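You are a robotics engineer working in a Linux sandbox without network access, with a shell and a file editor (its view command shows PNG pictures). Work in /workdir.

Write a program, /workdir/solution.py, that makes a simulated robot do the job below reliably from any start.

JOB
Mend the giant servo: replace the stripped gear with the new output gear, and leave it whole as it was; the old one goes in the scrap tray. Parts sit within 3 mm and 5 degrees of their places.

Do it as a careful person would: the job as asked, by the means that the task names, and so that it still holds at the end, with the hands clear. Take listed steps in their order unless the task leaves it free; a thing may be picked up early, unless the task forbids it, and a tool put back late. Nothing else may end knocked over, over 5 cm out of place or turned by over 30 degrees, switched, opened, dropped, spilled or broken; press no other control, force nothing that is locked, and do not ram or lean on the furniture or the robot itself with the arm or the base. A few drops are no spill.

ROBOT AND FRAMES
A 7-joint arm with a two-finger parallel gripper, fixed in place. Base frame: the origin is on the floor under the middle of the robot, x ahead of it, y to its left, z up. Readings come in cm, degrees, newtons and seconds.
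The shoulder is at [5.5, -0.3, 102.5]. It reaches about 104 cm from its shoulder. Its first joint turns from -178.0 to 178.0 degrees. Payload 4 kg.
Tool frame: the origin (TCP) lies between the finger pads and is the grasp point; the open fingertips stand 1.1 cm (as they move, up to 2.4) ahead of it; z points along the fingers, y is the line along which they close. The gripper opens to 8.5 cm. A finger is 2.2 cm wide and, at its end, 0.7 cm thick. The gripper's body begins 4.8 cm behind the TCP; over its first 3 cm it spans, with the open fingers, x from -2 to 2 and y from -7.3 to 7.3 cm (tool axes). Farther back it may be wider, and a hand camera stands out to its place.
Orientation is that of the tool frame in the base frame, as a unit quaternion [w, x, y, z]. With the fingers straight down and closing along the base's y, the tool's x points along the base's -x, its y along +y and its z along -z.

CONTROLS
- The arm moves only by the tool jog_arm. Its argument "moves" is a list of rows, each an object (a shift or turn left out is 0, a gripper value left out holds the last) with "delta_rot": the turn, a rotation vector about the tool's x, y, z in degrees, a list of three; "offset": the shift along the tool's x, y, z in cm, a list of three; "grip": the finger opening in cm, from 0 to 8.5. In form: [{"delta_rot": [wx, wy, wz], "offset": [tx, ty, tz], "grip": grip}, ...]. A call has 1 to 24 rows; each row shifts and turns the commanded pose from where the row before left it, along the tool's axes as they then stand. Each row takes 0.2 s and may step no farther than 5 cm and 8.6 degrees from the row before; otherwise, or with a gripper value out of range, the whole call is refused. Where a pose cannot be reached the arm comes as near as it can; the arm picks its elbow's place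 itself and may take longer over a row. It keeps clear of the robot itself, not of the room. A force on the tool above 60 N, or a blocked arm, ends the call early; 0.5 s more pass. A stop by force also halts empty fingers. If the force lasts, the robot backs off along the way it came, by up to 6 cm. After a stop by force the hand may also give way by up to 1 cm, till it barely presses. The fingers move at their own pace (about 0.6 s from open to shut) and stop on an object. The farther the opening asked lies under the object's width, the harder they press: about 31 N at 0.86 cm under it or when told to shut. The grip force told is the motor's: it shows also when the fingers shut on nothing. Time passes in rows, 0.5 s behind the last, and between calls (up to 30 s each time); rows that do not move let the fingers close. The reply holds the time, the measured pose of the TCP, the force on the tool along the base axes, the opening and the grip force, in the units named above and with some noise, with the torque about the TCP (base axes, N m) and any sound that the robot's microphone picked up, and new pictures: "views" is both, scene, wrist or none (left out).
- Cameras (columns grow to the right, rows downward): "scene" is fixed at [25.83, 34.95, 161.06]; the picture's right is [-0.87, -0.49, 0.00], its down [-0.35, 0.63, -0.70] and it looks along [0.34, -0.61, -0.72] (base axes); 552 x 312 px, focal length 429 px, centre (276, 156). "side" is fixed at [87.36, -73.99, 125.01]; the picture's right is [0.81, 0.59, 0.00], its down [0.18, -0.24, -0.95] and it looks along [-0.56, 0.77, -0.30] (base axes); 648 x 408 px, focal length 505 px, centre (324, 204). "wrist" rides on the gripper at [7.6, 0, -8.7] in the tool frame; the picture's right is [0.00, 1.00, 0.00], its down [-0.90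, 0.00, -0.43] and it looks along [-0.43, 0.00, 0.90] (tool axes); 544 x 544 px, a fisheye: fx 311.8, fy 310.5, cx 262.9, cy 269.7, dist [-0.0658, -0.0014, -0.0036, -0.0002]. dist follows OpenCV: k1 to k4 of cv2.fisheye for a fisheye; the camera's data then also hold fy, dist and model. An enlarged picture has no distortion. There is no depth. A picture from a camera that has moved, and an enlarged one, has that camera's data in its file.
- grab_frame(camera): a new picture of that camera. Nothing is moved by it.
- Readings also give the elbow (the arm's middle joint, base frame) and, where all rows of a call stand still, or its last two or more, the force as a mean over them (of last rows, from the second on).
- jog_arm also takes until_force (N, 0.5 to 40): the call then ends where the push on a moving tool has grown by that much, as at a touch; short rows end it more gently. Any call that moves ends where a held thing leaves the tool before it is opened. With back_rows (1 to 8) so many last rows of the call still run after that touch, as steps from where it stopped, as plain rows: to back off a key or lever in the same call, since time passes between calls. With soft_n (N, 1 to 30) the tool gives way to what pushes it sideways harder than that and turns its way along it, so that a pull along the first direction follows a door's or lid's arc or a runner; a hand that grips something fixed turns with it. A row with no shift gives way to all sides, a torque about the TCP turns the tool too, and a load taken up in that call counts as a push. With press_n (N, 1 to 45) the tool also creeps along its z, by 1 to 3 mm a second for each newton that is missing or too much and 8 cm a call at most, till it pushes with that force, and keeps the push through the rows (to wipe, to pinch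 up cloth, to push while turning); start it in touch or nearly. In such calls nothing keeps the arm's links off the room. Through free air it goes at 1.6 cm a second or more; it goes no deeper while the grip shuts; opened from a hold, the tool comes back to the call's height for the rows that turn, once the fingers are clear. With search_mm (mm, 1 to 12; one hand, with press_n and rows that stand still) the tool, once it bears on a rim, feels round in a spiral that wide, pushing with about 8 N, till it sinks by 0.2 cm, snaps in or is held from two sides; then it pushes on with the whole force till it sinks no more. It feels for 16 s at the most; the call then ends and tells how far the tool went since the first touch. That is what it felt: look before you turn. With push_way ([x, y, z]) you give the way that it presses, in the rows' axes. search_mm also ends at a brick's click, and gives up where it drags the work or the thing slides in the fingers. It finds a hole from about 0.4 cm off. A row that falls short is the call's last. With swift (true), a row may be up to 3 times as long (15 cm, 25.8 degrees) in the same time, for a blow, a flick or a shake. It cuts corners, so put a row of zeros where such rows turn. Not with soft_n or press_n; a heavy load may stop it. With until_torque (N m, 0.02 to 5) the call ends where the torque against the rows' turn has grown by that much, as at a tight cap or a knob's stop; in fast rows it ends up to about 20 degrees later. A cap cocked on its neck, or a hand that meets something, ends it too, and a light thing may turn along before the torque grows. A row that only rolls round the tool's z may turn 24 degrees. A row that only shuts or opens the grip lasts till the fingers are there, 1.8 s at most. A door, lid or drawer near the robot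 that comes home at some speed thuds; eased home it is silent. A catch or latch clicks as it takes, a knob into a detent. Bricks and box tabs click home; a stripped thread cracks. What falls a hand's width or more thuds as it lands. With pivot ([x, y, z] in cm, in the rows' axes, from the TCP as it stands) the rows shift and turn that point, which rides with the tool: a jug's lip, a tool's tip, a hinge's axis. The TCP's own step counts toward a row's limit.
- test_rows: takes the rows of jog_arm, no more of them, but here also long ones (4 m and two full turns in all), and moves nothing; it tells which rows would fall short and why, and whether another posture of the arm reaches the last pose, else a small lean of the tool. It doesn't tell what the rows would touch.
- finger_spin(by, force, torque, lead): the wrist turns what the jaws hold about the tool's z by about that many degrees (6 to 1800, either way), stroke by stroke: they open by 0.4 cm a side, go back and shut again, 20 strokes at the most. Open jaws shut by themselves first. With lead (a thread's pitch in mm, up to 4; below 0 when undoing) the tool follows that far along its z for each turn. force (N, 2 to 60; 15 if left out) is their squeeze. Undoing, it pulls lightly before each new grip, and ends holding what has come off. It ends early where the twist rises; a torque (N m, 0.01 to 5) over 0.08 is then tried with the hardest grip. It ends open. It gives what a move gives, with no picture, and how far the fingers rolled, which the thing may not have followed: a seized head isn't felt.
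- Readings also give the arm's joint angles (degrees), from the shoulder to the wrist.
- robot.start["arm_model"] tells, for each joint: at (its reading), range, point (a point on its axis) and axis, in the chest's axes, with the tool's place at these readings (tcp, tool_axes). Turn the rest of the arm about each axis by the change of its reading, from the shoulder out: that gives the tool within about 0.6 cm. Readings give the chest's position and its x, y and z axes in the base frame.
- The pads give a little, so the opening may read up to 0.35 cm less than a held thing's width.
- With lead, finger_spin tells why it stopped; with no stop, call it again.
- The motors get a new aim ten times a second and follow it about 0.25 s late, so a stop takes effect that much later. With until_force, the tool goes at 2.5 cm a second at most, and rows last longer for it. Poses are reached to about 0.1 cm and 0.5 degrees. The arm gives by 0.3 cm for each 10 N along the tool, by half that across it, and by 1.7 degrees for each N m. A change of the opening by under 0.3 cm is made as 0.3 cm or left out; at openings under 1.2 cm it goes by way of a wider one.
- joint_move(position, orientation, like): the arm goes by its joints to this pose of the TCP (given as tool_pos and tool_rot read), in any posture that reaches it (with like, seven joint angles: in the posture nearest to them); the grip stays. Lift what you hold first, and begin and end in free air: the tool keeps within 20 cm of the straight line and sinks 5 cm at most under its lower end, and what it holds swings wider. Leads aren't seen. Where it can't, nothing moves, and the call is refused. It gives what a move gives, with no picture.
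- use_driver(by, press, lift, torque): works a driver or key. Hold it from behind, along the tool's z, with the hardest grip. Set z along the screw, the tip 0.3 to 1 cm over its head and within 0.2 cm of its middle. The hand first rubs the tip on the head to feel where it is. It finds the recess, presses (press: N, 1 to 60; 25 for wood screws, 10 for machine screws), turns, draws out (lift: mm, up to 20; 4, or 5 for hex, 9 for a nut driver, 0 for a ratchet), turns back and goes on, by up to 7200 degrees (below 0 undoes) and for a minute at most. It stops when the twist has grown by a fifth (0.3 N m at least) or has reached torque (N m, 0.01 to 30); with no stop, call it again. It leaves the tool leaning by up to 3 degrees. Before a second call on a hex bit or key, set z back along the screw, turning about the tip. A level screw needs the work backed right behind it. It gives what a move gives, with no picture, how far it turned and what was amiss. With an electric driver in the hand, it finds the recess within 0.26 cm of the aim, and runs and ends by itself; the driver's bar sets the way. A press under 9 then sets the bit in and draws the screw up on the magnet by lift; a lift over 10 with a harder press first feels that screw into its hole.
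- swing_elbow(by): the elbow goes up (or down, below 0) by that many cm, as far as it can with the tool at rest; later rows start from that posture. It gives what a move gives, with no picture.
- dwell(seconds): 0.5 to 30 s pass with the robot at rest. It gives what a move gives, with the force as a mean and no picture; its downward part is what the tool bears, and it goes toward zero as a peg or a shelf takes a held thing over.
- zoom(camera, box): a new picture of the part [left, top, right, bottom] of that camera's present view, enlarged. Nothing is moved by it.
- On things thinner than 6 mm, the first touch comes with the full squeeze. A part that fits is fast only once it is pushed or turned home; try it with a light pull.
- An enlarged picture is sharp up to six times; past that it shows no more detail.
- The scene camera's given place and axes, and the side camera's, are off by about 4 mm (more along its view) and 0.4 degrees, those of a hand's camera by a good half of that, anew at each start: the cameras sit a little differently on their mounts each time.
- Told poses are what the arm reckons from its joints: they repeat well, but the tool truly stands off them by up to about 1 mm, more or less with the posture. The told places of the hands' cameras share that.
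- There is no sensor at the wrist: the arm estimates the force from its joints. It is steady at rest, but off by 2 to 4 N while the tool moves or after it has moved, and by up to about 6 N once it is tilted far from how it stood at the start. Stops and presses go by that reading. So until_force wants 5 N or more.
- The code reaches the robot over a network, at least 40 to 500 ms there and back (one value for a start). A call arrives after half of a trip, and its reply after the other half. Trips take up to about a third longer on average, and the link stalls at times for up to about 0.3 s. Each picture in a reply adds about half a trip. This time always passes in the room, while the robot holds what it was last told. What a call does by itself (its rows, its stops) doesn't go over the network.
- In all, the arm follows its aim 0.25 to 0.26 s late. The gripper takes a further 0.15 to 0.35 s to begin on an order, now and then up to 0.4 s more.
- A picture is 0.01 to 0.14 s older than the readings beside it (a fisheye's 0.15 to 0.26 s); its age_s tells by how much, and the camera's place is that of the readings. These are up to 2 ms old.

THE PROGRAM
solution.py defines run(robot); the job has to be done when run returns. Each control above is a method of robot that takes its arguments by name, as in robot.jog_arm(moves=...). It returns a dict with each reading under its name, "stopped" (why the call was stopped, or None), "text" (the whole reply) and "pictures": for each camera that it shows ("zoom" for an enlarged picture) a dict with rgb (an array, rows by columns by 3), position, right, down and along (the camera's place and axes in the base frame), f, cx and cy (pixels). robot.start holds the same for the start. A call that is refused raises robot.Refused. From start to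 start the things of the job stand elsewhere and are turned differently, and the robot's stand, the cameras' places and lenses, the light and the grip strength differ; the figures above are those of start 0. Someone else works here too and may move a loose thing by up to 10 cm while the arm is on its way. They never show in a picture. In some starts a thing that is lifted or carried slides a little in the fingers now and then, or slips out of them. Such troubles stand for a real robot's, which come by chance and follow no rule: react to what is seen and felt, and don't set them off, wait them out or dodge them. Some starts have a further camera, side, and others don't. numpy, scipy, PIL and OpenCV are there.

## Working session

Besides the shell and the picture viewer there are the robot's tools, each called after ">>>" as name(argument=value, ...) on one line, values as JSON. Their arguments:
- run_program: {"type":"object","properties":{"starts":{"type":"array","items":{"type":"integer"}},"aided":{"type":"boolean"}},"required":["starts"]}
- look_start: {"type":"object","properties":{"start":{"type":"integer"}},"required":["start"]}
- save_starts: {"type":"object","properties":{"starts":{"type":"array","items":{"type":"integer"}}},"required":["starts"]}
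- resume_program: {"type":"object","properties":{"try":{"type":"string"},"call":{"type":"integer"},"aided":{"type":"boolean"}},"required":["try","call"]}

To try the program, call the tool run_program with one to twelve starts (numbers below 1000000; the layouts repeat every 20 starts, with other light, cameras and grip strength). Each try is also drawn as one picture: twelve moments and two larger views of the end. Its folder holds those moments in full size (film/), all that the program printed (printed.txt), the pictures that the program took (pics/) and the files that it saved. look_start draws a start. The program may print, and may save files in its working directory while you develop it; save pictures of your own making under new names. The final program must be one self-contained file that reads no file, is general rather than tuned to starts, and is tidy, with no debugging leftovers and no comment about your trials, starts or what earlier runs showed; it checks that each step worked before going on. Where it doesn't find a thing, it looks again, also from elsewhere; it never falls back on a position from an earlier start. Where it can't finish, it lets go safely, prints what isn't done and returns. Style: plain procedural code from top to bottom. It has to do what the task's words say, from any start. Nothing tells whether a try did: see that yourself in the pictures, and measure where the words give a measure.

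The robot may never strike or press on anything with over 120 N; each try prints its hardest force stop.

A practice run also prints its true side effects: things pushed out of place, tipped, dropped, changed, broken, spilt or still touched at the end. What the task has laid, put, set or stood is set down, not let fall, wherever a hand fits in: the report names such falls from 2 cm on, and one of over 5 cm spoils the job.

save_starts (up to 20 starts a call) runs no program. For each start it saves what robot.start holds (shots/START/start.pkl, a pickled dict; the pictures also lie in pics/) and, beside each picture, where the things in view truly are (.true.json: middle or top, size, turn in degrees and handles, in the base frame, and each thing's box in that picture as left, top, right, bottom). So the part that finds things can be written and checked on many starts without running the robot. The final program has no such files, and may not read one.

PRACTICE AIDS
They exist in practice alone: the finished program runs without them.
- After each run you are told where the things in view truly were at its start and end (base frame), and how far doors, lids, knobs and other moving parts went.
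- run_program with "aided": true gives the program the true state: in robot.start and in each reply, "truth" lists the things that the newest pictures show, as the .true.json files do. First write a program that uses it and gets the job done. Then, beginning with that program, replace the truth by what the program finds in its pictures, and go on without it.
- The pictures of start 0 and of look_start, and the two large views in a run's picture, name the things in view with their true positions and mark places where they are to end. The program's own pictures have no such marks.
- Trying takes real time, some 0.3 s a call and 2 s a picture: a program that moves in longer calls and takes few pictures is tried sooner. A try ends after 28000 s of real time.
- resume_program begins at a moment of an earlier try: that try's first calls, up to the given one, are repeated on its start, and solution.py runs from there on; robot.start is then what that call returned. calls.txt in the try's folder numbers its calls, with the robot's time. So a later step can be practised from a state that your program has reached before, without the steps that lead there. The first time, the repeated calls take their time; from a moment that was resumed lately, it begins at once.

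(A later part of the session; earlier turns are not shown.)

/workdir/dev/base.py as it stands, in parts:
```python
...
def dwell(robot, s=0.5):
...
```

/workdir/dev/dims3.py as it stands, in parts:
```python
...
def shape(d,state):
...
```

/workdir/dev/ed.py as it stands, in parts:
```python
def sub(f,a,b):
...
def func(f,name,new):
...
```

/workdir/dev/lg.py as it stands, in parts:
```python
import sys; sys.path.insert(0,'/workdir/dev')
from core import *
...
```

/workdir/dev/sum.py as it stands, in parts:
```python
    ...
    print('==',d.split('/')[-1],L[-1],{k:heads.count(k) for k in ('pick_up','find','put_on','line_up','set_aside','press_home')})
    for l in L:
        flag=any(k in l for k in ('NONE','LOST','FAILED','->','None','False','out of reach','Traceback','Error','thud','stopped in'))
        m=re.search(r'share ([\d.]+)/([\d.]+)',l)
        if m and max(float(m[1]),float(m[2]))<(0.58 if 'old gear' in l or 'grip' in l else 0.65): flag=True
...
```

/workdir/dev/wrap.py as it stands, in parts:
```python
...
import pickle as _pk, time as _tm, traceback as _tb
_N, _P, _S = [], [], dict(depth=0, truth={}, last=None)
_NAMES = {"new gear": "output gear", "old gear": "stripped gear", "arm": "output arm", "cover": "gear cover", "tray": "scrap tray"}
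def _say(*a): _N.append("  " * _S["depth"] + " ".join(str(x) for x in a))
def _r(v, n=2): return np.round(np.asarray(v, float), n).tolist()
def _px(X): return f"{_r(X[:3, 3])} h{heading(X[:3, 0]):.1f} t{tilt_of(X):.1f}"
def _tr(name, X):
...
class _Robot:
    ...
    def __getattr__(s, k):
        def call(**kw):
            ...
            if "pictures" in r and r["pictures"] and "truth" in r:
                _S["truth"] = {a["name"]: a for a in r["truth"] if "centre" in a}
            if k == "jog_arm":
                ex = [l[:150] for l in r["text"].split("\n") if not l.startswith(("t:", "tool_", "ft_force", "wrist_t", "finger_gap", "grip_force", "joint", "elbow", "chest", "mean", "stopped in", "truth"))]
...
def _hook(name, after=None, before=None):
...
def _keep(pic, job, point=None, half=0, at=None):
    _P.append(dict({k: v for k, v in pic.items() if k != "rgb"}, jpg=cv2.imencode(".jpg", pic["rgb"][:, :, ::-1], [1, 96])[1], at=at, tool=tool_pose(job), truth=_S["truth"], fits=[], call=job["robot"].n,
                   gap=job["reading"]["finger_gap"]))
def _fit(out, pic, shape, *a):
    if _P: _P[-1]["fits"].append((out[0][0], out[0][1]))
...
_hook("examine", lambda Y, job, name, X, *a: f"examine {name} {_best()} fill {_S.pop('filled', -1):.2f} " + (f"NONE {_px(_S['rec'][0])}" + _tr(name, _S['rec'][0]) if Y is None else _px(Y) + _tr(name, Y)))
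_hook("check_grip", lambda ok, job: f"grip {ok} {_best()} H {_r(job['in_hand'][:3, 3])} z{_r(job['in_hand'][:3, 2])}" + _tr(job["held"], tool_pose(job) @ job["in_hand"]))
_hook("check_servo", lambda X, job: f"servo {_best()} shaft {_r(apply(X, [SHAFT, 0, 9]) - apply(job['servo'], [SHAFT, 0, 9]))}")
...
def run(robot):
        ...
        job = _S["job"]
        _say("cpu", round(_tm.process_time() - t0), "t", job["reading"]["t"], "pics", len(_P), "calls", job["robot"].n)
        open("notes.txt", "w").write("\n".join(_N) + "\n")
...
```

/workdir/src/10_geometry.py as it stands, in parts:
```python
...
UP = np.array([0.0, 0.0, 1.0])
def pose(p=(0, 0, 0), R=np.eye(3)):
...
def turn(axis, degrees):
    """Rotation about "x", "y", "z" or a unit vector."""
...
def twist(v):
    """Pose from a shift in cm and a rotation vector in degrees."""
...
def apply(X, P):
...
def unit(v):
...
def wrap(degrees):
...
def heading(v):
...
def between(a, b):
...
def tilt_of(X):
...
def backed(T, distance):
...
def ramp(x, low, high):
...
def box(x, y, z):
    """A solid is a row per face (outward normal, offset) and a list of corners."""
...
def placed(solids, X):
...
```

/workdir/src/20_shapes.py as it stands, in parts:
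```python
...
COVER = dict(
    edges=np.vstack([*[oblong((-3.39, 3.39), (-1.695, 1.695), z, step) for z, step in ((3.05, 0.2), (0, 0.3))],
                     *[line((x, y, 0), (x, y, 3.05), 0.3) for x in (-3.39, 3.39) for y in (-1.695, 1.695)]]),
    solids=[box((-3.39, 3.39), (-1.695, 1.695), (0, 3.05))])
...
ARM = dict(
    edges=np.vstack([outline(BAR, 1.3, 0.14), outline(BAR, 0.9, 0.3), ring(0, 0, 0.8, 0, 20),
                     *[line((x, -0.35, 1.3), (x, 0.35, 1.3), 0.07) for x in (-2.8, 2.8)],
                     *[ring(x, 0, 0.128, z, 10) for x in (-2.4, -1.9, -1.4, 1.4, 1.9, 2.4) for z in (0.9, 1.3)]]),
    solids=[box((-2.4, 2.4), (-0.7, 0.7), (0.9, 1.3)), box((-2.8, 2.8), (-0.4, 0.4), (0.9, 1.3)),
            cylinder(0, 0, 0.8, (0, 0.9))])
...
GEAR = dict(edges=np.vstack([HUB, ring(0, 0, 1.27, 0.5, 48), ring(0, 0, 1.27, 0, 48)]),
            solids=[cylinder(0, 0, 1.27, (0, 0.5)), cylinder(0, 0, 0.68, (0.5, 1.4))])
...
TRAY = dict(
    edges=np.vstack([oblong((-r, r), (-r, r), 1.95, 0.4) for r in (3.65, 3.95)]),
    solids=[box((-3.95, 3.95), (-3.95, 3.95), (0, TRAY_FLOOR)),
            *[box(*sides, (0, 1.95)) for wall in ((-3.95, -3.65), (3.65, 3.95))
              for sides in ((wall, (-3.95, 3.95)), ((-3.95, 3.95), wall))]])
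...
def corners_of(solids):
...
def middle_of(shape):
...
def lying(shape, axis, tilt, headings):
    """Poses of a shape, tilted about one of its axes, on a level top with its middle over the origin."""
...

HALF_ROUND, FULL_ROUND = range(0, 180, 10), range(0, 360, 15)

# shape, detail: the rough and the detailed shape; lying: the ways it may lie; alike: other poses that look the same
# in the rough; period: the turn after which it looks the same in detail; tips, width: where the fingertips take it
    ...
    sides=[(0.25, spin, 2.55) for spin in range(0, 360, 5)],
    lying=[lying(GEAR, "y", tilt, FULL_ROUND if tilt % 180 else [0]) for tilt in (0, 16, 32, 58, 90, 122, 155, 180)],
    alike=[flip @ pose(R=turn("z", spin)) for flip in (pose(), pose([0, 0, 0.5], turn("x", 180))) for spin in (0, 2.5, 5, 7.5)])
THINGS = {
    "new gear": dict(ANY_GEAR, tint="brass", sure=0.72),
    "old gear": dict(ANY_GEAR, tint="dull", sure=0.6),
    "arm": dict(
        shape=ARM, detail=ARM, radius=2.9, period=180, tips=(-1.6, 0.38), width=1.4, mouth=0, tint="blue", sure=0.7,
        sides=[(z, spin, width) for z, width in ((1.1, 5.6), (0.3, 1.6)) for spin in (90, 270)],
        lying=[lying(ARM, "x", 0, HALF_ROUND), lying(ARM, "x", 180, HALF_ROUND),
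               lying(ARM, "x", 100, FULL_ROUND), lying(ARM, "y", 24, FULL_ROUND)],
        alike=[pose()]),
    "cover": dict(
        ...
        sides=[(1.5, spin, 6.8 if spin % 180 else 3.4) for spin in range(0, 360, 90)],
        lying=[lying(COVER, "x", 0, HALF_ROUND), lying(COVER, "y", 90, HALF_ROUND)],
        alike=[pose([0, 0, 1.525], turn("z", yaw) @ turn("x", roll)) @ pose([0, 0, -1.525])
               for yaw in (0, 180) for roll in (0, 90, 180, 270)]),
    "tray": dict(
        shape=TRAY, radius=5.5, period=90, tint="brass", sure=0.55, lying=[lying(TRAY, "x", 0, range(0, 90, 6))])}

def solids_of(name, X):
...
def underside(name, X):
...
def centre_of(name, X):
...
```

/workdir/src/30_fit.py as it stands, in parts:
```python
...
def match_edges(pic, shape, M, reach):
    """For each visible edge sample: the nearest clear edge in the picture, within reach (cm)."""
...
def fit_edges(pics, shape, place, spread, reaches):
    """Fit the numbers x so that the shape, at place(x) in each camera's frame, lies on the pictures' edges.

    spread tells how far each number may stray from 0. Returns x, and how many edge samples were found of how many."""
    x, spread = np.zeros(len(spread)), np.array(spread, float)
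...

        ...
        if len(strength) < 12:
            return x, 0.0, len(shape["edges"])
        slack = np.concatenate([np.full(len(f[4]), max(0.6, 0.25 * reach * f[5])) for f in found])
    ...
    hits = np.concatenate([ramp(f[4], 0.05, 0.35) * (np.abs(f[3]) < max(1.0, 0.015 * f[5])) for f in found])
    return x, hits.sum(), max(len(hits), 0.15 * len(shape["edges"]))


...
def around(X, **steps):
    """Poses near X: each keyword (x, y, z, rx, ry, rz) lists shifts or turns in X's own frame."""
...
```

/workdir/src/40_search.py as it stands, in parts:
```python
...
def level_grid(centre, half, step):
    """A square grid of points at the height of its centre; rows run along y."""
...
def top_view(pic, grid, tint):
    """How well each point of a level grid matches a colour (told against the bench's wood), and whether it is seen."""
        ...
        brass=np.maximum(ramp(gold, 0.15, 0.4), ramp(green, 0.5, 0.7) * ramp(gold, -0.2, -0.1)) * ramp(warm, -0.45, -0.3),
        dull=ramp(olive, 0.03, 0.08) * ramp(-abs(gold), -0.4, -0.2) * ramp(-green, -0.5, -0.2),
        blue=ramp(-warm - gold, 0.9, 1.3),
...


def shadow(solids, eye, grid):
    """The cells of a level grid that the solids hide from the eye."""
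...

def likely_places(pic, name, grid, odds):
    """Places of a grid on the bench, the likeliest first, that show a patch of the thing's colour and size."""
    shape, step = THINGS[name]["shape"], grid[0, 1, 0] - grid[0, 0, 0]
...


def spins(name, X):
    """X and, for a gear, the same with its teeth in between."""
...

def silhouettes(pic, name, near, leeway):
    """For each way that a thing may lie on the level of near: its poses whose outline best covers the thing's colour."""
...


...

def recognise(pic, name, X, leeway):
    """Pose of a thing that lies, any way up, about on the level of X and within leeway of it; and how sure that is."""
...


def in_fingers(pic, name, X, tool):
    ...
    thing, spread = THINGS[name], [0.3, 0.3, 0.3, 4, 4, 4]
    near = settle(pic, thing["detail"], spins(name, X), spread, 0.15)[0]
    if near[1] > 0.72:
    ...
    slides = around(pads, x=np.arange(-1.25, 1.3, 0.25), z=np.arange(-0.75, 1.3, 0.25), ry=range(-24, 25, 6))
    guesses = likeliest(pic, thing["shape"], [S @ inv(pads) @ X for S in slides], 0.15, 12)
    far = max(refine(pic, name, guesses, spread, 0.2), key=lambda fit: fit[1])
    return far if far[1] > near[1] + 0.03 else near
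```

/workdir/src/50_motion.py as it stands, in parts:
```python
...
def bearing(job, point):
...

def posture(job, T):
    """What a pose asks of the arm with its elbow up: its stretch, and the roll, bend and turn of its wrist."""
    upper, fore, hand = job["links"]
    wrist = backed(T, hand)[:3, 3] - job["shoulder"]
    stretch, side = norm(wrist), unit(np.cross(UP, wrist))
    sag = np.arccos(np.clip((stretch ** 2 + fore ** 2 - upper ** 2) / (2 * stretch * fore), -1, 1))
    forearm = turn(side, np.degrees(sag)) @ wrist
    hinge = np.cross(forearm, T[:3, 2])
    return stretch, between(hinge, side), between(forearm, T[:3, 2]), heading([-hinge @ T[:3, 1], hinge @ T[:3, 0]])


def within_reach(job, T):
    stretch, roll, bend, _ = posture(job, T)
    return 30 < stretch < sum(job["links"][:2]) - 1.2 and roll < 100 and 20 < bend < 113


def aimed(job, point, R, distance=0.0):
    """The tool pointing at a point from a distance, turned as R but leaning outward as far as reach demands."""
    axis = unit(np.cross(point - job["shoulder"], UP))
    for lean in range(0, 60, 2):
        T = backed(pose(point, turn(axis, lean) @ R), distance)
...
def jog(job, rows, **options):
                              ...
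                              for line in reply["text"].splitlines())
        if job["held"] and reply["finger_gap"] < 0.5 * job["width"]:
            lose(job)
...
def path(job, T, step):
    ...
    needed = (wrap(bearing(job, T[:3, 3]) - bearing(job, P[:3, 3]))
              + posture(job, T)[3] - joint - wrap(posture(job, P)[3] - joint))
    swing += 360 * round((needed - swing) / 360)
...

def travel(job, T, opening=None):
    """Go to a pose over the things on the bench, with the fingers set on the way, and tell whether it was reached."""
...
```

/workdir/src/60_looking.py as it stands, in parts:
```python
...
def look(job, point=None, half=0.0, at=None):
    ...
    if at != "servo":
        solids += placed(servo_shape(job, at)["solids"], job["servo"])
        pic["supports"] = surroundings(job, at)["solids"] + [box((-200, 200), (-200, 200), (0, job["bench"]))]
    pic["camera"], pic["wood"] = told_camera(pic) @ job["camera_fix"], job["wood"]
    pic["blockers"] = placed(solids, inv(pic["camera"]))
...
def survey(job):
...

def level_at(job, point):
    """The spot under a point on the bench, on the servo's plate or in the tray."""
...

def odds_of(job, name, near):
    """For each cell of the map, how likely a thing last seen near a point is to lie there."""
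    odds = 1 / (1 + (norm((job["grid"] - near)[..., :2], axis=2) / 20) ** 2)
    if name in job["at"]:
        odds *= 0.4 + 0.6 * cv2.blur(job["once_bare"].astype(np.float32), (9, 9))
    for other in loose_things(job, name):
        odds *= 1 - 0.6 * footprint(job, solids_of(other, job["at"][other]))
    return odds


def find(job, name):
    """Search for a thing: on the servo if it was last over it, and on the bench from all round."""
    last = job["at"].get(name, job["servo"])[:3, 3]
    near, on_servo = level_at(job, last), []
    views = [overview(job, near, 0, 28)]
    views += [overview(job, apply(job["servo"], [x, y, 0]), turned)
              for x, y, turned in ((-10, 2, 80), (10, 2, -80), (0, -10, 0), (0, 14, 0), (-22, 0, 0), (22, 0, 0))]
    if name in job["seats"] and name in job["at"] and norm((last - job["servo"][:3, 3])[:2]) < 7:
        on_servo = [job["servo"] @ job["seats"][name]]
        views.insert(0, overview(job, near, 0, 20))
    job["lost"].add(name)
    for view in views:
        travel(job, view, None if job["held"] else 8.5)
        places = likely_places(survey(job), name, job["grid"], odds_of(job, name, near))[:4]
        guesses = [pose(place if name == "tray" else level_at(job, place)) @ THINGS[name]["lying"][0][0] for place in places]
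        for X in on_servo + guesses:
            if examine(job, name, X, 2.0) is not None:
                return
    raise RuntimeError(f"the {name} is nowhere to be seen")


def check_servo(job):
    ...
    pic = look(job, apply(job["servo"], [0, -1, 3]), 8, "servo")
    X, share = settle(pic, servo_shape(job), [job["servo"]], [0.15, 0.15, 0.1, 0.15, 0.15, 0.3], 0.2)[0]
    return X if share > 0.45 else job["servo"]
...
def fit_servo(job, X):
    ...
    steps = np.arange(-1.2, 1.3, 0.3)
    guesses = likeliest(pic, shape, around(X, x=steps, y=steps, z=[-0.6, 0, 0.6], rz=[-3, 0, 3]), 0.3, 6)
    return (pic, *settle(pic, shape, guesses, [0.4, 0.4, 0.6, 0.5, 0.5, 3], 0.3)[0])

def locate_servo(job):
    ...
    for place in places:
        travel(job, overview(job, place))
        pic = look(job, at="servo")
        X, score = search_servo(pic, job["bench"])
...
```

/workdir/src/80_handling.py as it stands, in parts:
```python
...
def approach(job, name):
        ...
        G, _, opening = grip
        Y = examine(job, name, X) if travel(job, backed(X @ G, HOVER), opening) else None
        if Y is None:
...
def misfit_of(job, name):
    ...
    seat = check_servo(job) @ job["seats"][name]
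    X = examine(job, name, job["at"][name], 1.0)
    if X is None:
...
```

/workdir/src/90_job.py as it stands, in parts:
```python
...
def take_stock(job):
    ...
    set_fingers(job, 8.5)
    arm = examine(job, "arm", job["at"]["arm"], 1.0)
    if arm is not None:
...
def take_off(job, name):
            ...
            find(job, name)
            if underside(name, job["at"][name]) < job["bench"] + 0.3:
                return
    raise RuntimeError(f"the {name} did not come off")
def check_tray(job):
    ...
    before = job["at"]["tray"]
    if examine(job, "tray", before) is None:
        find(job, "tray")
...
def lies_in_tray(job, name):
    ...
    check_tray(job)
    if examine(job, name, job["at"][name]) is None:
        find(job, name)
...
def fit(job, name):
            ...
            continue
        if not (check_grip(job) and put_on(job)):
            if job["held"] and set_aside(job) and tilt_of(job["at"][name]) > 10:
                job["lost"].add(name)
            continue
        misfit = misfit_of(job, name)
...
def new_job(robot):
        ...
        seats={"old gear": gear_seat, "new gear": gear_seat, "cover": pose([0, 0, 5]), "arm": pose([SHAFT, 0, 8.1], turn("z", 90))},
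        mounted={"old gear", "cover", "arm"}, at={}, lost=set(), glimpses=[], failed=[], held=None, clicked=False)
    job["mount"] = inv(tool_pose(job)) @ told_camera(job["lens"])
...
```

```bash
cd /workdir && cp -r src /tmp/src_v3 && cat > /tmp/e2.py <<'P'
import sys; sys.path.insert(0,'/workdir/dev')
from ed import *
# ---- shapes
func('20_shapes.py','lying','''
def turns(yaws, pitches=(0,), rolls=(0,)):
    return [turn("z", yaw) @ turn("y", pitch) @ turn("x", roll) for yaw, pitch, roll in product(yaws, pitches, rolls)]
''')
sub('20_shapes.py','''HALF_ROUND, FULL_ROUND = range(0, 180, 10), range(0, 360, 15)

# shape, detail: the rough and the detailed shape; lying: the ways it may lie;''','''# shape, detail: the rough and the detailed shape; turns: the ways it may lie;''')
sub('20_shapes.py','''    lying=[lying(GEAR, "y", tilt, FULL_ROUND if tilt % 180 else [0]) for tilt in (0, 16, 32, 58, 90, 122, 155, 180)],
''','''    turns=turns([0], (0, 180)) + turns(range(0, 360, 15), range(15, 180, 15)),
''')
sub('20_shapes.py','''        lying=[lying(ARM, "x", 0, HALF_ROUND), lying(ARM, "x", 180, HALF_ROUND),
               lying(ARM, "x", 100, FULL_ROUND), lying(ARM, "y", 24, FULL_ROUND)],
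''','''        turns=turns(range(0, 180, 10), range(-72, 73, 12), (0, 50, 100, 180, -100, -50)),
''')
sub('20_shapes.py','''        lying=[lying(COVER, "x", 0, HALF_ROUND), lying(COVER, "y", 90, HALF_ROUND)],
''','''        turns=turns(range(0, 180, 10), range(-75, 91, 15), (0, 22, 45, -22)),
''')
sub('20_shapes.py','''lying=[lying(TRAY, "x", 0, range(0, 90, 6))])}''','''turns=turns(range(0, 90, 5)))}''')

# ---- fit
func('30_fit.py','likeliest','''
def likeliest(pics, shape, guesses, reach, count):
    """The few guessed poses at which most of the shape's edges have an edge of the pictures close by."""
    thin = dict(shape, edges=shape["edges"][::1 + len(shape["edges"]) // 150])

    def share(pic, X):
        _, _, _, offset, strength, scale = match_edges(pic, thin, inv(pic["camera"]) @ X, reach)
        hits = strength * np.exp(-(offset / max(1.5, 0.6 * reach * scale)) ** 2)
        return hits.sum() / max(len(hits), 0.15 * len(thin["edges"]))

    return sorted(guesses, key=lambda X: -sum(share(pic, X) for pic in pics))[:count]
''')
func('30_fit.py','settle','''
def settle(pics, shape, guesses, spread, reach):
    """Fit each guess to the pictures' edges. Returns the different outcomes (pose, share found), the best first.

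    Each picture after the first may shift a little, for the errors of the arm's readings."""
    fits, outcomes = [], []
    for X in guesses:
        views = [inv(pic["camera"]) @ X for pic in pics]

        def place(x):
            own = twist(x)
            return [pose([*shift, 0]) @ M @ own for shift, M in zip(np.r_[0, 0, x[6:]].reshape(-1, 2), views)]

        x, share, merit = fit_edges(pics, shape, place, spread + [0.06, 0.06] * (len(pics) - 1), np.geomspace(reach, 0.04, 6))
        fits.append((merit, X @ twist(x), share))
    for _, X, share in sorted(fits, key=lambda fit: -fit[0]):
        if all(norm(X[:3, 3] - Y[:3, 3]) > 0.25 or between(X[:3, 2], Y[:3, 2]) > 8 or between(X[:3, 0], Y[:3, 0]) > 15
               for Y, _ in outcomes):
            outcomes.append((X, share))
    return outcomes
''')
sub('30_fit.py','''Returns x, and how many edge samples were found of how many."""''','''Returns x, the share of the edges found, and the fit's merit."""''')
sub('30_fit.py','''            return x, 0.0, len(shape["edges"])''','''            return x, 0.0, -np.inf''')
sub('30_fit.py','''    return x, hits.sum(), max(len(hits), 0.15 * len(shape["edges"]))''','''    count = max(len(hits), 0.15 * len(pics) * len(shape["edges"]))
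    return x, hits.sum() / count, hits.sum() - 0.3 * count''')

# ---- search
sub('40_search.py','''        dull=ramp(olive, 0.03, 0.08) * ramp(-abs(gold), -0.4, -0.2) * ramp(-green, -0.5, -0.2),''',
'''        dull=ramp(olive, 0.025, 0.07) * ramp(-abs(gold), -0.35, -0.2) * ramp(warm, -0.35, -0.2) * ramp(-green, -0.15, 0.1),''')
func('40_search.py','likely_places','''
def likely_places(pics, name, grid, odds):
    """Points of a grid, the likeliest first, at which the pictures show a patch of a thing's colour and size."""
    match, shown = np.sum([top_view(pic, grid, THINGS[name]["tint"]) for pic in pics], axis=0)
    match /= np.maximum(shown, 1.5)
    size = np.sqrt(np.prod(np.ptp(corners_of(THINGS[name]["shape"]["solids"]), axis=0)[:2])) / (grid[0, 1, 0] - grid[0, 0, 0])
    spot = cv2.GaussianBlur(match, (0, 0), 0.3 * size) - cv2.GaussianBlur(match, (0, 0), 0.9 * size)
    peaks = (spot == cv2.dilate(spot, np.ones((int(size), int(size))))) & (spot * odds > 0.015)
    return grid[peaks][np.argsort(-(spot * odds)[peaks])]
''')
func('40_search.py','refine','''
def refine(pics, name, guesses, spread, reach):
    """Poses of a thing, from guesses by way of its rough and its detailed shape, each with the share of its edges found."""
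    thing = THINGS[name]
    tips = np.linspace(-35, 35, 5) / thing["radius"]
    rough = settle(pics, thing["shape"], guesses, spread, reach)
    guesses = [Y for X, share in rough[:3] if share >= 0.6 * rough[0][1]
               for Y in likeliest(pics, thing["shape"], around(X, rx=tips, ry=tips), 0.15, 3)]
    rough = settle(pics, thing["shape"], guesses, spread, 0.15)
    guesses = [X @ A for X, share in rough[:2] if share >= 0.6 * rough[0][1] for A in thing["alike"]]
    return [settle(pics, thing["detail"], around(X, rx=[-2, 2], ry=[-2, 2]) + [X], spread, 0.08)[0]
            for X, _ in settle(pics, thing["detail"], guesses, spread, 0.12)[:3]]
''')
func('40_search.py','filled','''
def filled(pics, name, X):
    """How much of a thing's outline shows its colour."""
    thing, total = THINGS[name], np.zeros(3)
    window = level_grid(centre_of(name, X), 2 * thing["radius"], thing["radius"] / 16)
    for pic in pics:
        match, shown = top_view(pic, window, thing["tint"])
        mask = shadow(solids_of(name, X), pic["camera"][:3, 3], window)
        total += (match * mask).sum(), (shown * mask).sum(), mask.sum()
    return total[0] / max(total[1], 0.4 * total[2], 1)
''')
func('40_search.py','silhouettes','''
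def silhouettes(pics, name, centre, ways, rises, leeway):
    """For each way to be turned: the pose near a centre whose outline best covers the thing's colour. The best comes first."""
    thing, step = THINGS[name], THINGS[name]["radius"] / 16
    margin, middle = int(leeway / step), middle_of(thing["shape"])
    window, evidence, found = level_grid(centre, 24 * step, step), [], []
    for rise in rises:
        views = [top_view(pic, level_grid(centre + rise * UP, (24 + margin) * step, step), thing["tint"]) for pic in pics]
        evidence.append(np.dstack([match - np.float32(0.5) * shown for match, shown in views]))
    for R in ways:
        X = pose(centre - R @ middle, R)
        solids = solids_of(name, X)
        masks = np.dstack([shadow(solids, pic["camera"][:3, 3], window) for pic in pics])
        peaks = [cv2.minMaxLoc(cv2.matchTemplate(level, masks, cv2.TM_CCORR))[1::2] for level in evidence]
        (score, (i, j)), rise = max(zip(peaks, rises))
        found.append((score, pose([step * (i - margin), step * (j - margin), rise]) @ X))
    return [X for _, X in sorted(found, key=lambda f: -f[0])]
''')
func('40_search.py','credit','''
def credit(pics, name, fits):
    """Of fits (pose, share), the best, its share lessened if the thing's colour is lacking."""
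    return max([(X, share - 0.5 * ramp(-filled(pics, name, X), -0.6, -0.3)) for X, share in fits], key=lambda fit: fit[1])


def recognise_tray(pics, centre):
    """Pose of the tray near a centre, and how sure that is. Its edges are rounded, so it goes by its colour alone."""
    X = silhouettes(pics, "tray", centre, THINGS["tray"]["turns"], [0], 3.5)[0]
    return X, filled(pics, "tray", X) ** 2
''')
func('40_search.py','recognise','''
def recognise(pics, name, centre):
    """Pose of a part that lies any way up near a centre, from pictures of several sides; and how sure that is."""
    thing, guesses = THINGS[name], []
    X = silhouettes(pics, name, centre, thing["turns"][::len(thing["turns"]) // 40 + 1], np.arange(-2.5, 2.6, 0.5), 2.5)[0]
    for X in silhouettes(pics, name, centre_of(name, X), thing["turns"], [-0.5, 0, 0.5], thing["radius"] / 3):
        if all(between(X[:3, 2], Y[:3, 2]) > 25 or ("gear" not in name and abs(X[:3, 0] @ Y[:3, 0]) < 0.93) for Y in guesses):
            guesses.append(X)
        if len(guesses) == 8:
            break
    nudges = [-6, 0, 6]
    guesses = [silhouettes(pics, name, centre_of(name, X), [Y[:3, :3] for Y in around(X, rx=nudges, ry=nudges, rz=nudges)],
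                           [-0.25, 0, 0.25], thing["radius"] / 4)[0] for X in guesses]
    return credit(pics, name, refine(pics, name, guesses, [0.4, 0.4, 0.4, 6, 6, 6], 0.1 + thing["radius"] / 16))


def track(pic, name, X):
    """Pose of a part that should be at X or close by, and how sure that is."""
    thing, spread = THINGS[name], [0.3, 0.3, 0.3, 3, 3, 3]
    fits = settle([pic], thing["detail"], spins(name, X), spread, 0.2)[:1]
    if fits[0][1] < thing["sure"]:
        shifts = np.arange(-0.6, 0.7, 0.2)
        guesses = [pose([x, y, 0]) @ Y for x, y in product(shifts, shifts) for Y in around(X, rz=[-5, 0, 5])]
        guesses = [Z for Y in likeliest([pic], thing["shape"], guesses, 0.15, 3) for Z in spins(name, Y)]
        fits += [(Y, share - 0.03) for Y, share in settle([pic], thing["detail"], guesses, spread, 0.15)[:1]]
    return credit([pic], name, fits)
''')
sub('40_search.py','''settle(pic, thing["detail"], spins(name, X), spread, 0.15)[0]''','''settle([pic], thing["detail"], spins(name, X), spread, 0.15)[0]''')
sub('40_search.py','''likeliest(pic, thing["shape"], [S @''','''likeliest([pic], thing["shape"], [S @''')
sub('40_search.py','''refine(pic, name, guesses, spread, 0.2)''','''refine([pic], name, guesses, spread, 0.2)''')

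# ---- motion
func('50_motion.py','posture','''
def posture(job, T):
    """What a pose asks of the arm with its elbow up: its stretch, the lean of its upper arm, its wrist's roll, bend and turn."""
    upper, fore, hand = job["links"]
    wrist = backed(T, hand)[:3, 3] - job["shoulder"]
    stretch, side = norm(wrist), unit(np.cross(UP, wrist))
    sag = np.arccos(np.clip((stretch ** 2 + fore ** 2 - upper ** 2) / (2 * stretch * fore), -1, 1))
    forearm = turn(side, np.degrees(sag)) @ unit(wrist) * fore
    lean, hinge = heading([(wrist - forearm)[2], (wrist - forearm) @ np.cross(side, UP)]), np.cross(forearm, T[:3, 2])
    return stretch, lean, between(hinge, side), between(forearm, T[:3, 2]), heading([-hinge @ T[:3, 1], hinge @ T[:3, 0]])
''')
func('50_motion.py','within_reach','''
def within_reach(job, T):
    stretch, lean, roll, bend, _ = posture(job, T)
    return 30 < stretch < sum(job["links"][:2]) - 1.2 and lean > 8 and roll < 100 and 20 < bend < 113
''')
sub('50_motion.py','''turned as R but leaning outward as far as reach demands."""''','''turned as R but leaning as far as the arm's reach demands."""''')
sub('50_motion.py','for lean in range(0, 60, 2):','for lean in sorted(range(-30, 60, 2), key=abs):')
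sub('50_motion.py','posture(job, T)[3] - joint - wrap(posture(job, P)[3] - joint))','posture(job, T)[-1] - joint - wrap(posture(job, P)[-1] - joint))')
sub('70_planning.py','posture(job, T)[3]','posture(job, T)[-1]')
sub('50_motion.py','''        if job["held"] and reply["finger_gap"] < 0.5 * job["width"]:''','''        if job["held"] and "left the tool" in (reply["stopped"] or ""):
            job["reading"] = job["robot"].dwell(seconds=1.0)
        if job["held"] and job["reading"]["finger_gap"] < 0.5 * job["width"]:''')
sub('50_motion.py','''def travel(job, T, opening=None):''','''def untwist(job, T):
    """If the upper arm leans backward or the elbow stands out sideways, go to a pose in free air in a better posture."""
    _, lean, swivel = job["reading"]["joint angles"][:3]
    if lean < 0 or abs(swivel) > 50:
        x, y, z, w = Rotation.from_matrix(T[:3, :3]).as_quat()
        like = [bearing(job, T[:3, 3]), 30, 0, 50, 0, 100, posture(job, T)[-1]]
        try:
            job["reading"] = job["robot"].joint_move(position=T[:3, 3].tolist(), orientation=[w, x, y, z], like=like)
        except job["robot"].Refused:
            job["reading"] = job["robot"].swing_elbow(by=20)


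def travel(job, T, opening=None):''')

# ---- looking
sub('60_looking.py','''        solids += placed(servo_shape(job, at)["solids"], job["servo"])
        pic["supports"] = surroundings(job, at)["solids"] + [box((-200, 200), (-200, 200), (0, job["bench"]))]
''','''        solids += surroundings(job, at)["solids"]
''')
func('60_looking.py','level_at','''
def resting_places(job, name):
    """The map's grid, lifted to where the middle of a thing would be if it lay on what is known to be there."""
    tops = [footprint(job, [solid]) * (solid[1][:, 2].max() - job["bench"]) for solid in surroundings(job, name)["solids"]]
    return job["grid"] + (np.max(tops, axis=0) * (name != "tray") + middle_of(THINGS[name]["shape"])[2])[..., None] * UP


def note(job, name, X):
    """Keep the pose at which a thing was seen, of its like-looking turns the one nearest to how it was."""
    former = job["at"].get(name, X)[:3, 0]
    job["at"][name] = max(around(X, rz=range(0, 360, THINGS[name]["period"])), key=lambda Y: Y[:3, 0] @ former)
    job["lost"].discard(name)


def miss(job, name):
    job["lost"].add(name)
    job["mounted"].discard(name)
''')
func('60_looking.py','examine','''
def examine(job, name):
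    """Look closely whether a thing is where it should be. Notes and returns its pose, or notes it as lost."""
    thing, X = THINGS[name], job["at"][name]
    pic = look(job, centre_of(name, X), thing["radius"] + 2, name)
    Y, score = recognise_tray([pic], centre_of(name, X)) if name == "tray" else track(pic, name, X)
    unmoved = norm(centre_of(name, Y) - centre_of(name, X)) < 0.5 and between(Y[:3, 2], X[:3, 2]) < 15
    if score < thing["sure"] - 0.22 * unmoved:
        miss(job, name)
        return None
    note(job, name, Y)
    return job["at"][name]
''')
sub('60_looking.py','''def odds_of(job, name, near):''','''def look_round(job, point, distance, half=None, at=None):
    """Pictures from three sides of a point: of what lies within half of it, or else whole views."""
    pics = []
    for turned in np.array([100, 0, -100]) * np.copysign(1, job["reading"]["joint angles"][6]):
        view = overview(job, point, turned, distance)
        travel(job, view, None if job["held"] else 8.5)
        if distance > 25:
            untwist(job, view)
        pics.append(look(job, point, half, at) if half else survey(job))
    return pics


def odds_of(job, name, near):''')
func('60_looking.py','odds_of','''
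def odds_of(job, name, near):
    """For each cell of the map, how likely a thing last seen near a point is to lie there."""
    distance = norm((job["grid"] - near)[..., :2], axis=2)
    if name in job["at"]:
        odds = ramp(-distance, -24, -4) * (0.5 + 0.5 * cv2.blur(job["once_bare"].astype(np.float32), (9, 9)))
    else:
        odds = ramp(-distance, -36, -10)
    for other in loose_things(job, name):
        if THINGS[other]["tint"] == THINGS[name]["tint"]:
            odds *= 1 - 0.7 * cv2.dilate(footprint(job, solids_of(other, job["at"][other])), np.ones((5, 5)))
    return odds
''')
func('60_looking.py','find','''
def find(job, name):
    """Search for a thing round where it was last, then from elsewhere, and look at each likely place from all sides."""
    thing, near = THINGS[name], np.r_[job["at"].get(name, job["servo"])[:2, 3], job["bench"]]
    miss(job, name)
    for attempt, (x, y) in enumerate([(0, 0), (-7, 0), (7, 0), (0, 7), (0, -7)]):
        wide = look_round(job, near + job["servo"][:3, :3] @ [x, y, 0], 15 if job["held"] else 28)
        fits = []
        for place in likely_places(wide, name, resting_places(job, name), odds_of(job, name, near))[:3 + attempt]:
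            if name == "tray":
                fits.append(recognise_tray(wide, place))
            else:
                fits.append(recognise(look_round(job, place, 14 + attempt, thing["radius"] + 2.5, name), name, place))
            if fits[-1][1] > thing["sure"]:
                break
        X, score = max(fits, key=lambda fit: fit[1], default=(None, 0))
        if score > thing["sure"] - 0.1 - 0.04 * attempt:
            return note(job, name, X)
    raise RuntimeError(f"the {name} is nowhere to be seen")
''')
sub('60_looking.py','settle(pic, servo_shape(job), [job','settle([pic], servo_shape(job), [job')
sub('60_looking.py','likeliest(pic, shape, around','likeliest([pic], shape, around')
sub('60_looking.py','*settle(pic, shape,','*settle([pic], shape,')
sub('60_looking.py','''        travel(job, overview(job, place))
''','''        untwist(job, overview(job, place))
        travel(job, overview(job, place))
''')

# ---- handling, job
sub('80_handling.py','examine(job, name, X) if travel','examine(job, name) if travel')
sub('80_handling.py','examine(job, name, job["at"][name], 1.0)','examine(job, name)')
sub('90_job.py','examine(job, "arm", job["at"]["arm"], 1.0)','examine(job, "arm")')
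sub('90_job.py','examine(job, "tray", before)','examine(job, "tray")')
sub('90_job.py','''    if examine(job, name, job["at"][name]) is None:''','''    if name in job["lost"] or examine(job, name) is None:''')
sub('90_job.py',' glimpses=[],','')
sub('90_job.py','''        if not (check_grip(job) and put_on(job)):
            if job["held"] and set_aside(job) and tilt_of(job["at"][name]) > 10:
                job["lost"].add(name)
            continue''','''        if not (tilt_of(job["at"][name]) < 45 and check_grip(job) and put_on(job)):
            if job["held"]:
                set_aside(job)
            miss(job, name)
            continue''')
sub('90_job.py','''            if underside(name, job["at"][name]) < job["bench"] + 0.3:
                return''','''            X = job["at"][name]
            if underside(name, X) < job["bench"] + 0.3 and norm(centre_of(name, X) - job["at"]["new gear"][:3, 3]) > 8:
                return''')
P
python3 /tmp/e2.py && python3 - <<'P'
import re
f='/workdir/dev/wrap.py'; s=open(f).read()
a=s.index('def _fit(out'); b=s.index('_hook("check_grip"')
s=s[:a]+'''def _fit(out, pics, shape, *a):
    if _P: _P[-1]["fits"].append((out[0][0], out[0][1]))
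def _best(): return f"p{len(_P) - 1} share " + (f"{_P[-1]['fits'][0][1]:.2f}/{_P[-1]['fits'][-1][1]:.2f}" if _P[-1]["fits"] else "-")
def _track(out, pic, name, X): _S["rec"] = out; _P[-1]["fits"].append(out); _P[-1]["guess"] = X; _S["filled"] = filled([pic], name, out[0])
def _tray(out, pics, centre): _S["rec"] = out; _P[-1]["fits"].append(out); return f"tray {out[1]:.2f} {_px(out[0])}" + _tr("tray", out[0]) if len(pics) > 1 else None
def _rec(out, pics, name, centre):
    _P[-1]["guess"] = centre
    for p in _P[-3:]: p["fits"].append(out)
    return f"recognise {name} p{len(_P) - 1} score {out[1]:.2f} fill {filled(pics, name, out[0]):.2f} from {_r(centre - centre_of(name, out[0]), 1)} S{_r(apply(inv(_S['job']['servo']), centre_of(name, out[0])), 1)} t{tilt_of(out[0]):.0f}" + _tr(name, out[0])
_hook("recognise", _rec); _hook("track", _track); _hook("recognise_tray", _tray); _hook("in_fingers", lambda out, *a: _P[-1].update(guess=a[2:]) or _P[-1]["fits"].append(out))
_hook("look", _keep); _hook("settle", _fit)
_hook("examine", lambda Y, job, name: f"examine {name} {_best()} fill {_S.pop('filled', -1):.2f} " + (f"NONE {_px(_S['rec'][0])}" + _tr(name, _S['rec'][0]) if Y is None else _px(Y) + _tr(name, Y)))
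'''+s[b:]
s=s.replace('''_S["truth"] = {a["name"]: a for a in r["truth"] if "centre" in a}''','''_S["truth"] = {**_S["truth"], **{a["name"]: a for a in r["truth"] if "centre" in a}}''')
s=s.replace('''            if k == "jog_arm":''','''            if "joint angles" in r and s.n > 1: _J.append(r["joint angles"])
            if k in ("joint_move", "swing_elbow") and s.n > 1: _say("UNTWIST", k, r["joint angles"])
            if k == "jog_arm":''')
s=s.replace('_N, _P, _S = [], [], dict','_J = []\n_N, _P, _S = [], [], dict')
s=s.replace('''"calls", job["robot"].n)''','''"calls", job["robot"].n, "j2min", np.min(_J, 0)[1], "j3max", np.abs(_J).max(0)[2], "j6max", np.abs(_J).max(0)[5])''')
s=s.replace('''gap=job["reading"]["finger_gap"]))''','''gap=job["reading"]["finger_gap"], known=dict(job["at"])))''')
open(f,'w').write(s)
f='/workdir/dev/sum.py'; s=open(f).read()
s=s.replace("'thud','stopped in'))","'stopped in','UNTWIST','recognise','INJECTED'))\n        if 'left the tool' in l or ('FAILED' in l and 'LOST' in prev): flag=False\n        prev=l")
s=s.replace("    for l in L:\n","    prev=''\n    for l in L:\n")
open(f,'w').write(s)
P
dev/build.sh wrap drop
```

```text
1538 lines
```

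>>> run_program(starts=[43], aided=true)

```text
start 43: the program ran to its end; ended at 729 s after 191 calls; force stops 0; side effects: none; picture: runs/014_start43/film.png
truly, at the start (base frame, cm): output gear middle [49.6, -1.2, 86.7], turned -110.0 degrees; gear cover middle [54.0, -12.5, 92.5], turned -90.0 degrees; output arm middle [54.0, -14.1, 94.7], turned -90.0 degrees; scrap tray top [56.5, -26.0, 86.4], turned -90.0 degrees; vice screw bar middle [32.5, -43.0, 90.6], turned to 0.0 degrees (shut 0.0, open -200.0); vice jaw middle [39.9, -43.0, 93.0], slid to 0.0 (shut 0.0, open 8.0)
truly, at the end (base frame, cm): output gear middle [49.6, -1.2, 86.7], turned -110.0 degrees; gear cover middle [54.0, -12.5, 92.5], turned -90.0 degrees; output arm middle [54.0, -14.1, 94.7], turned -90.0 degrees; scrap tray top [56.5, -26.0, 86.4], turned -90.0 degrees; scrap tray middle [56.5, -26.0, 87.0], turned -90.0 degrees; flux brush middle [68.8, -26.5, 86.4], turned 90.0 degrees; soldering iron middle [77.7, -36.0, 90.3], turned -90.0 degrees; bench scale tare button middle [68.9, -17.0, 87.9], slid to -0.0 (shut 0.0, open 0.2); green splitter board middle [75.0, -26.0, 86.7], turned -90.0 degrees; vice jaw middle [39.9, -43.0, 93.0], slid to 0.0 (shut 0.0, open 8.0); iron stand middle [77.5, -36.0, 88.6], turned -90.0 degrees; solder reel middle [74.5, -44.8, 87.2], turned -70.0 degrees; flux jar lid middle [84.5, -25.2, 88.4], turned -90.0 degrees; bench scale middle [77.5, -11.5, 86.9], turned -90.0 degrees; flux jar middle [84.5, -25.2, 87.2], turned -90.0 degrees; vice screw bar middle [32.5, -43.0, 90.6], turned to 0.0 degrees (shut 0.0, open -200.0)
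truly, parts that move: vice screw bar turns from 0 (shut) to -200 (open) degrees: 0 at the start, 0 to 0 on the way, 0 at the end; vice jaw slides from 0 (shut) to 80 (open) mm: 0 at the start, 0 to 0 on the way, 0 at the end; bench scale tare button slides from 0 (shut) to 2 (open) mm: -0 at the start, -0 to -0 on the way, -0 at the end; servo horn turns from -62 (shut) to 62 (open) degrees: 20 at the start, 20 to 20 on the way, 20 at the end; aileron trim knob turns from -90 (shut) to 90 (open) degrees: -0 at the start, -0 to -0 on the way, -0 at the end; tester knob turns from -120 (shut) to 120 (open) degrees: -0 at the start, -0 to -0 on the way, -0 at the end; tester switch turns from -12 (shut) to 12 (open) degrees: -12 at the start, -12 to -12 on the way, -12 at the end; aileron stick turns from 0 (shut) to 25 (open) degrees: 0 at the start, 0 to 0 on the way, 0 at the end
Stopped, because the new gear is nowhere to be seen. Not done: find the parts, take the arm off, take the cover off, put the stripped gear in the scrap tray, fit the new gear, put the cover back, put the arm back, see that the stripped gear is still in the tray.
```

```bash
cd /workdir && cut -c1-200 runs/014_start43/notes.txt; python3 dev/lg.py runs/014_start43 3 420 9r 10r 11r 12r 13r 14r
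```

```text
fit_servo p1 share 0.87/0.87 [53.87, -12.65, 86.38] h-90.3 t0.3
fit_servo p2 share 0.91/0.91 [54.05, -12.52, 86.41] h-90.3 t0.3
fit_servo p3 share 0.88/0.88 [53.75, -12.46, 86.38] h-90.3 t0.3
fit_servo p4 share 0.81/0.81 [53.92, -12.58, 86.4] h-90.3 t0.3
#14 t42.9 [53.95, -10.59, 96.38] F [-0.5, -0.8, 0.8] gap 0.0  TOUCH 
calibrated [53.93, -12.43, 85.93] h-90.3 t0.0 fix [-0.08, -0.13, 0.44] [0.11, -0.13, -0.06]
examine arm p5 share 0.92/0.92 fill 0.84 [53.81, -14.06, 93.91] h-0.4 t1.6 TRUE d[-0.18, 0.05, -0.14] dyaw-0 tilt0
find tray #17 t46.2
  tray 0.90 [56.37, -26.15, 85.93] h0.0 t0.0 TRUE d[-0.13, -0.15, -0.09] dyaw90 tilt0
find new gear #23 t61.5
  recognise new gear p14 score 0.24 fill 0.93 from [0.1, 0.2, 1.2] S[-11.1, -4.4, -0.5] t164 TRUE d[-0.03, -0.12, -1.31] dyaw-142 tilt0
  recognise new gear p17 score 0.03 fill 1.00 from [-2.4, 0.7, -1.8] S[11.6, 2.2, 2.9] t159 TRUE d[6.46, -22.86, 2.11] dyaw-69 tilt0
  recognise new gear p20 score 0.03 fill 1.00 from [0.5, 1.5, -2.2] S[12.5, 4.8, 3.3] t165 TRUE d[9.07, -23.72, 2.53] dyaw-169 tilt0
  recognise new gear p26 score 0.27 fill 0.91 from [0.2, 0.1, 1.3] S[-11.1, -4.6, -0.6] t168 TRUE d[-0.22, -0.08, -1.33] dyaw71 tilt0
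  recognise new gear p29 score 0.01 fill 1.00 from [-2.4, 1.3, -1.1] S[12.7, 2.2, 2.2] t170 TRUE d[6.47, -23.97, 1.47] dyaw-71 tilt0
  recognise new gear p32 score 0.04 fill 1.00 from [0.8, 1.4, -4.2] S[12.9, 4.5, 5.3] t34 TRUE d[8.73, -24.14, 4.57] dyaw-0 tilt0
  recognise new gear p35 score 0.04 fill 1.00 from [-2.2, -0.0, -0.7] S[15.9, 2.0, 1.8] t13 TRUE d[6.23, -27.18, 1.01] dyaw-57 tilt0
  recognise new gear p41 score 0.24 fill 0.91 from [-0.0, -0.1, 1.3] S[-11.1, -4.3, -0.6] t163 TRUE d[0.06, -0.11, -1.39] dyaw-8 tilt0
  recognise new gear p44 score 0.01 fill 1.00 from [-2.3, 1.1, -2.2] S[11.8, 2.3, 3.3] t153 TRUE d[6.6, -23.06, 2.58] dyaw-68 tilt0
  recognise new gear p47 score 0.02 fill 1.00 from [0.7, 2.5, -1.1] S[13.4, 4.5, 2.2] t162 TRUE d[8.8, -24.69, 1.38] dyaw-166 tilt0
  recognise new gear p50 score 0.03 fill 1.00 from [-2.2, 0.0, 0.4] S[16.0, 2.0, 0.7] t2 TRUE d[6.21, -27.23, -0.08] dyaw117 tilt0
  recognise new gear p53 score 0.04 fill 1.00 from [1.2, -1.1, -3.2] S[15.1, 3.9, 4.3] t156 TRUE d[8.11, -26.4, 3.55] dyaw46 tilt0
  recognise new gear p59 score 0.22 fill 0.92 from [0.3, 0.1, 1.3] S[-11.2, -4.6, -0.6] t166 TRUE d[-0.25, -0.05, -1.42] dyaw52 tilt0
  recognise new gear p62 score 0.03 fill 1.00 from [0.9, 1.2, -2.6] S[12.1, 4.3, 3.7] t159 TRUE d[8.61, -23.39, 2.88] dyaw124 tilt0
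  recognise new gear p65 score 0.02 fill 1.00 from [-2.5, 0.4, -1.6] S[11.7, 2.3, 2.7] t152 TRUE d[6.53, -22.9, 1.94] dyaw-75 tilt0
  recognise new gear p68 score 0.04 fill 1.00 from [1.3, -0.8, -3.3] S[15.1, 4.0, 4.4] t155 TRUE d[8.2, -26.38, 3.66] dyaw47 tilt0
  recognise new gear p71 score 0.04 fill 1.00 from [-2.0, -0.1, 0.4] S[15.8, 1.8, 0.7] t20 TRUE d[6.07, -27.06, -0.06] dyaw152 tilt0
  recognise new gear p74 score -0.04 fill 0.45 from [0.5, -2.5, -0.2] S[-21.5, 26.6, 0.9] t98 TRUE d[30.99, 10.08, 0.16] dyaw-76 tilt0
  recognise new gear p80 score 0.25 fill 0.92 from [0.2, -0.1, 1.3] S[-11.1, -4.5, -0.6] t170 TRUE d[-0.13, -0.08, -1.37] dyaw71 tilt0
  recognise new gear p83 score 0.02 fill 1.00 from [-2.4, 0.7, -2.1] S[11.7, 2.1, 3.2] t150 TRUE d[6.39, -22.93, 2.41] dyaw-67 tilt0
  recognise new gear p86 score 0.05 fill 1.00 from [-2.9, 0.0, -1.1] S[16.0, 2.7, 2.2] t154 TRUE d[6.92, -27.23, 1.41] dyaw41 tilt0
  recognise new gear p89 score 0.02 fill 1.00 from [0.6, 2.2, -1.6] S[13.4, 4.5, 2.7] t161 TRUE d[8.71, -24.65, 1.94] dyaw-69 tilt0
  recognise new gear p92 score 0.04 fill 0.98 from [1.9, -0.2, -3.7] S[15.7, 2.9, 4.8] t27 TRUE d[7.13, -26.96, 4.03] dyaw-14 tilt0
cpu 355 t 728.4 pics 93 calls 191 j2min 15.6 j3max 38.5 j6max 108.4
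```

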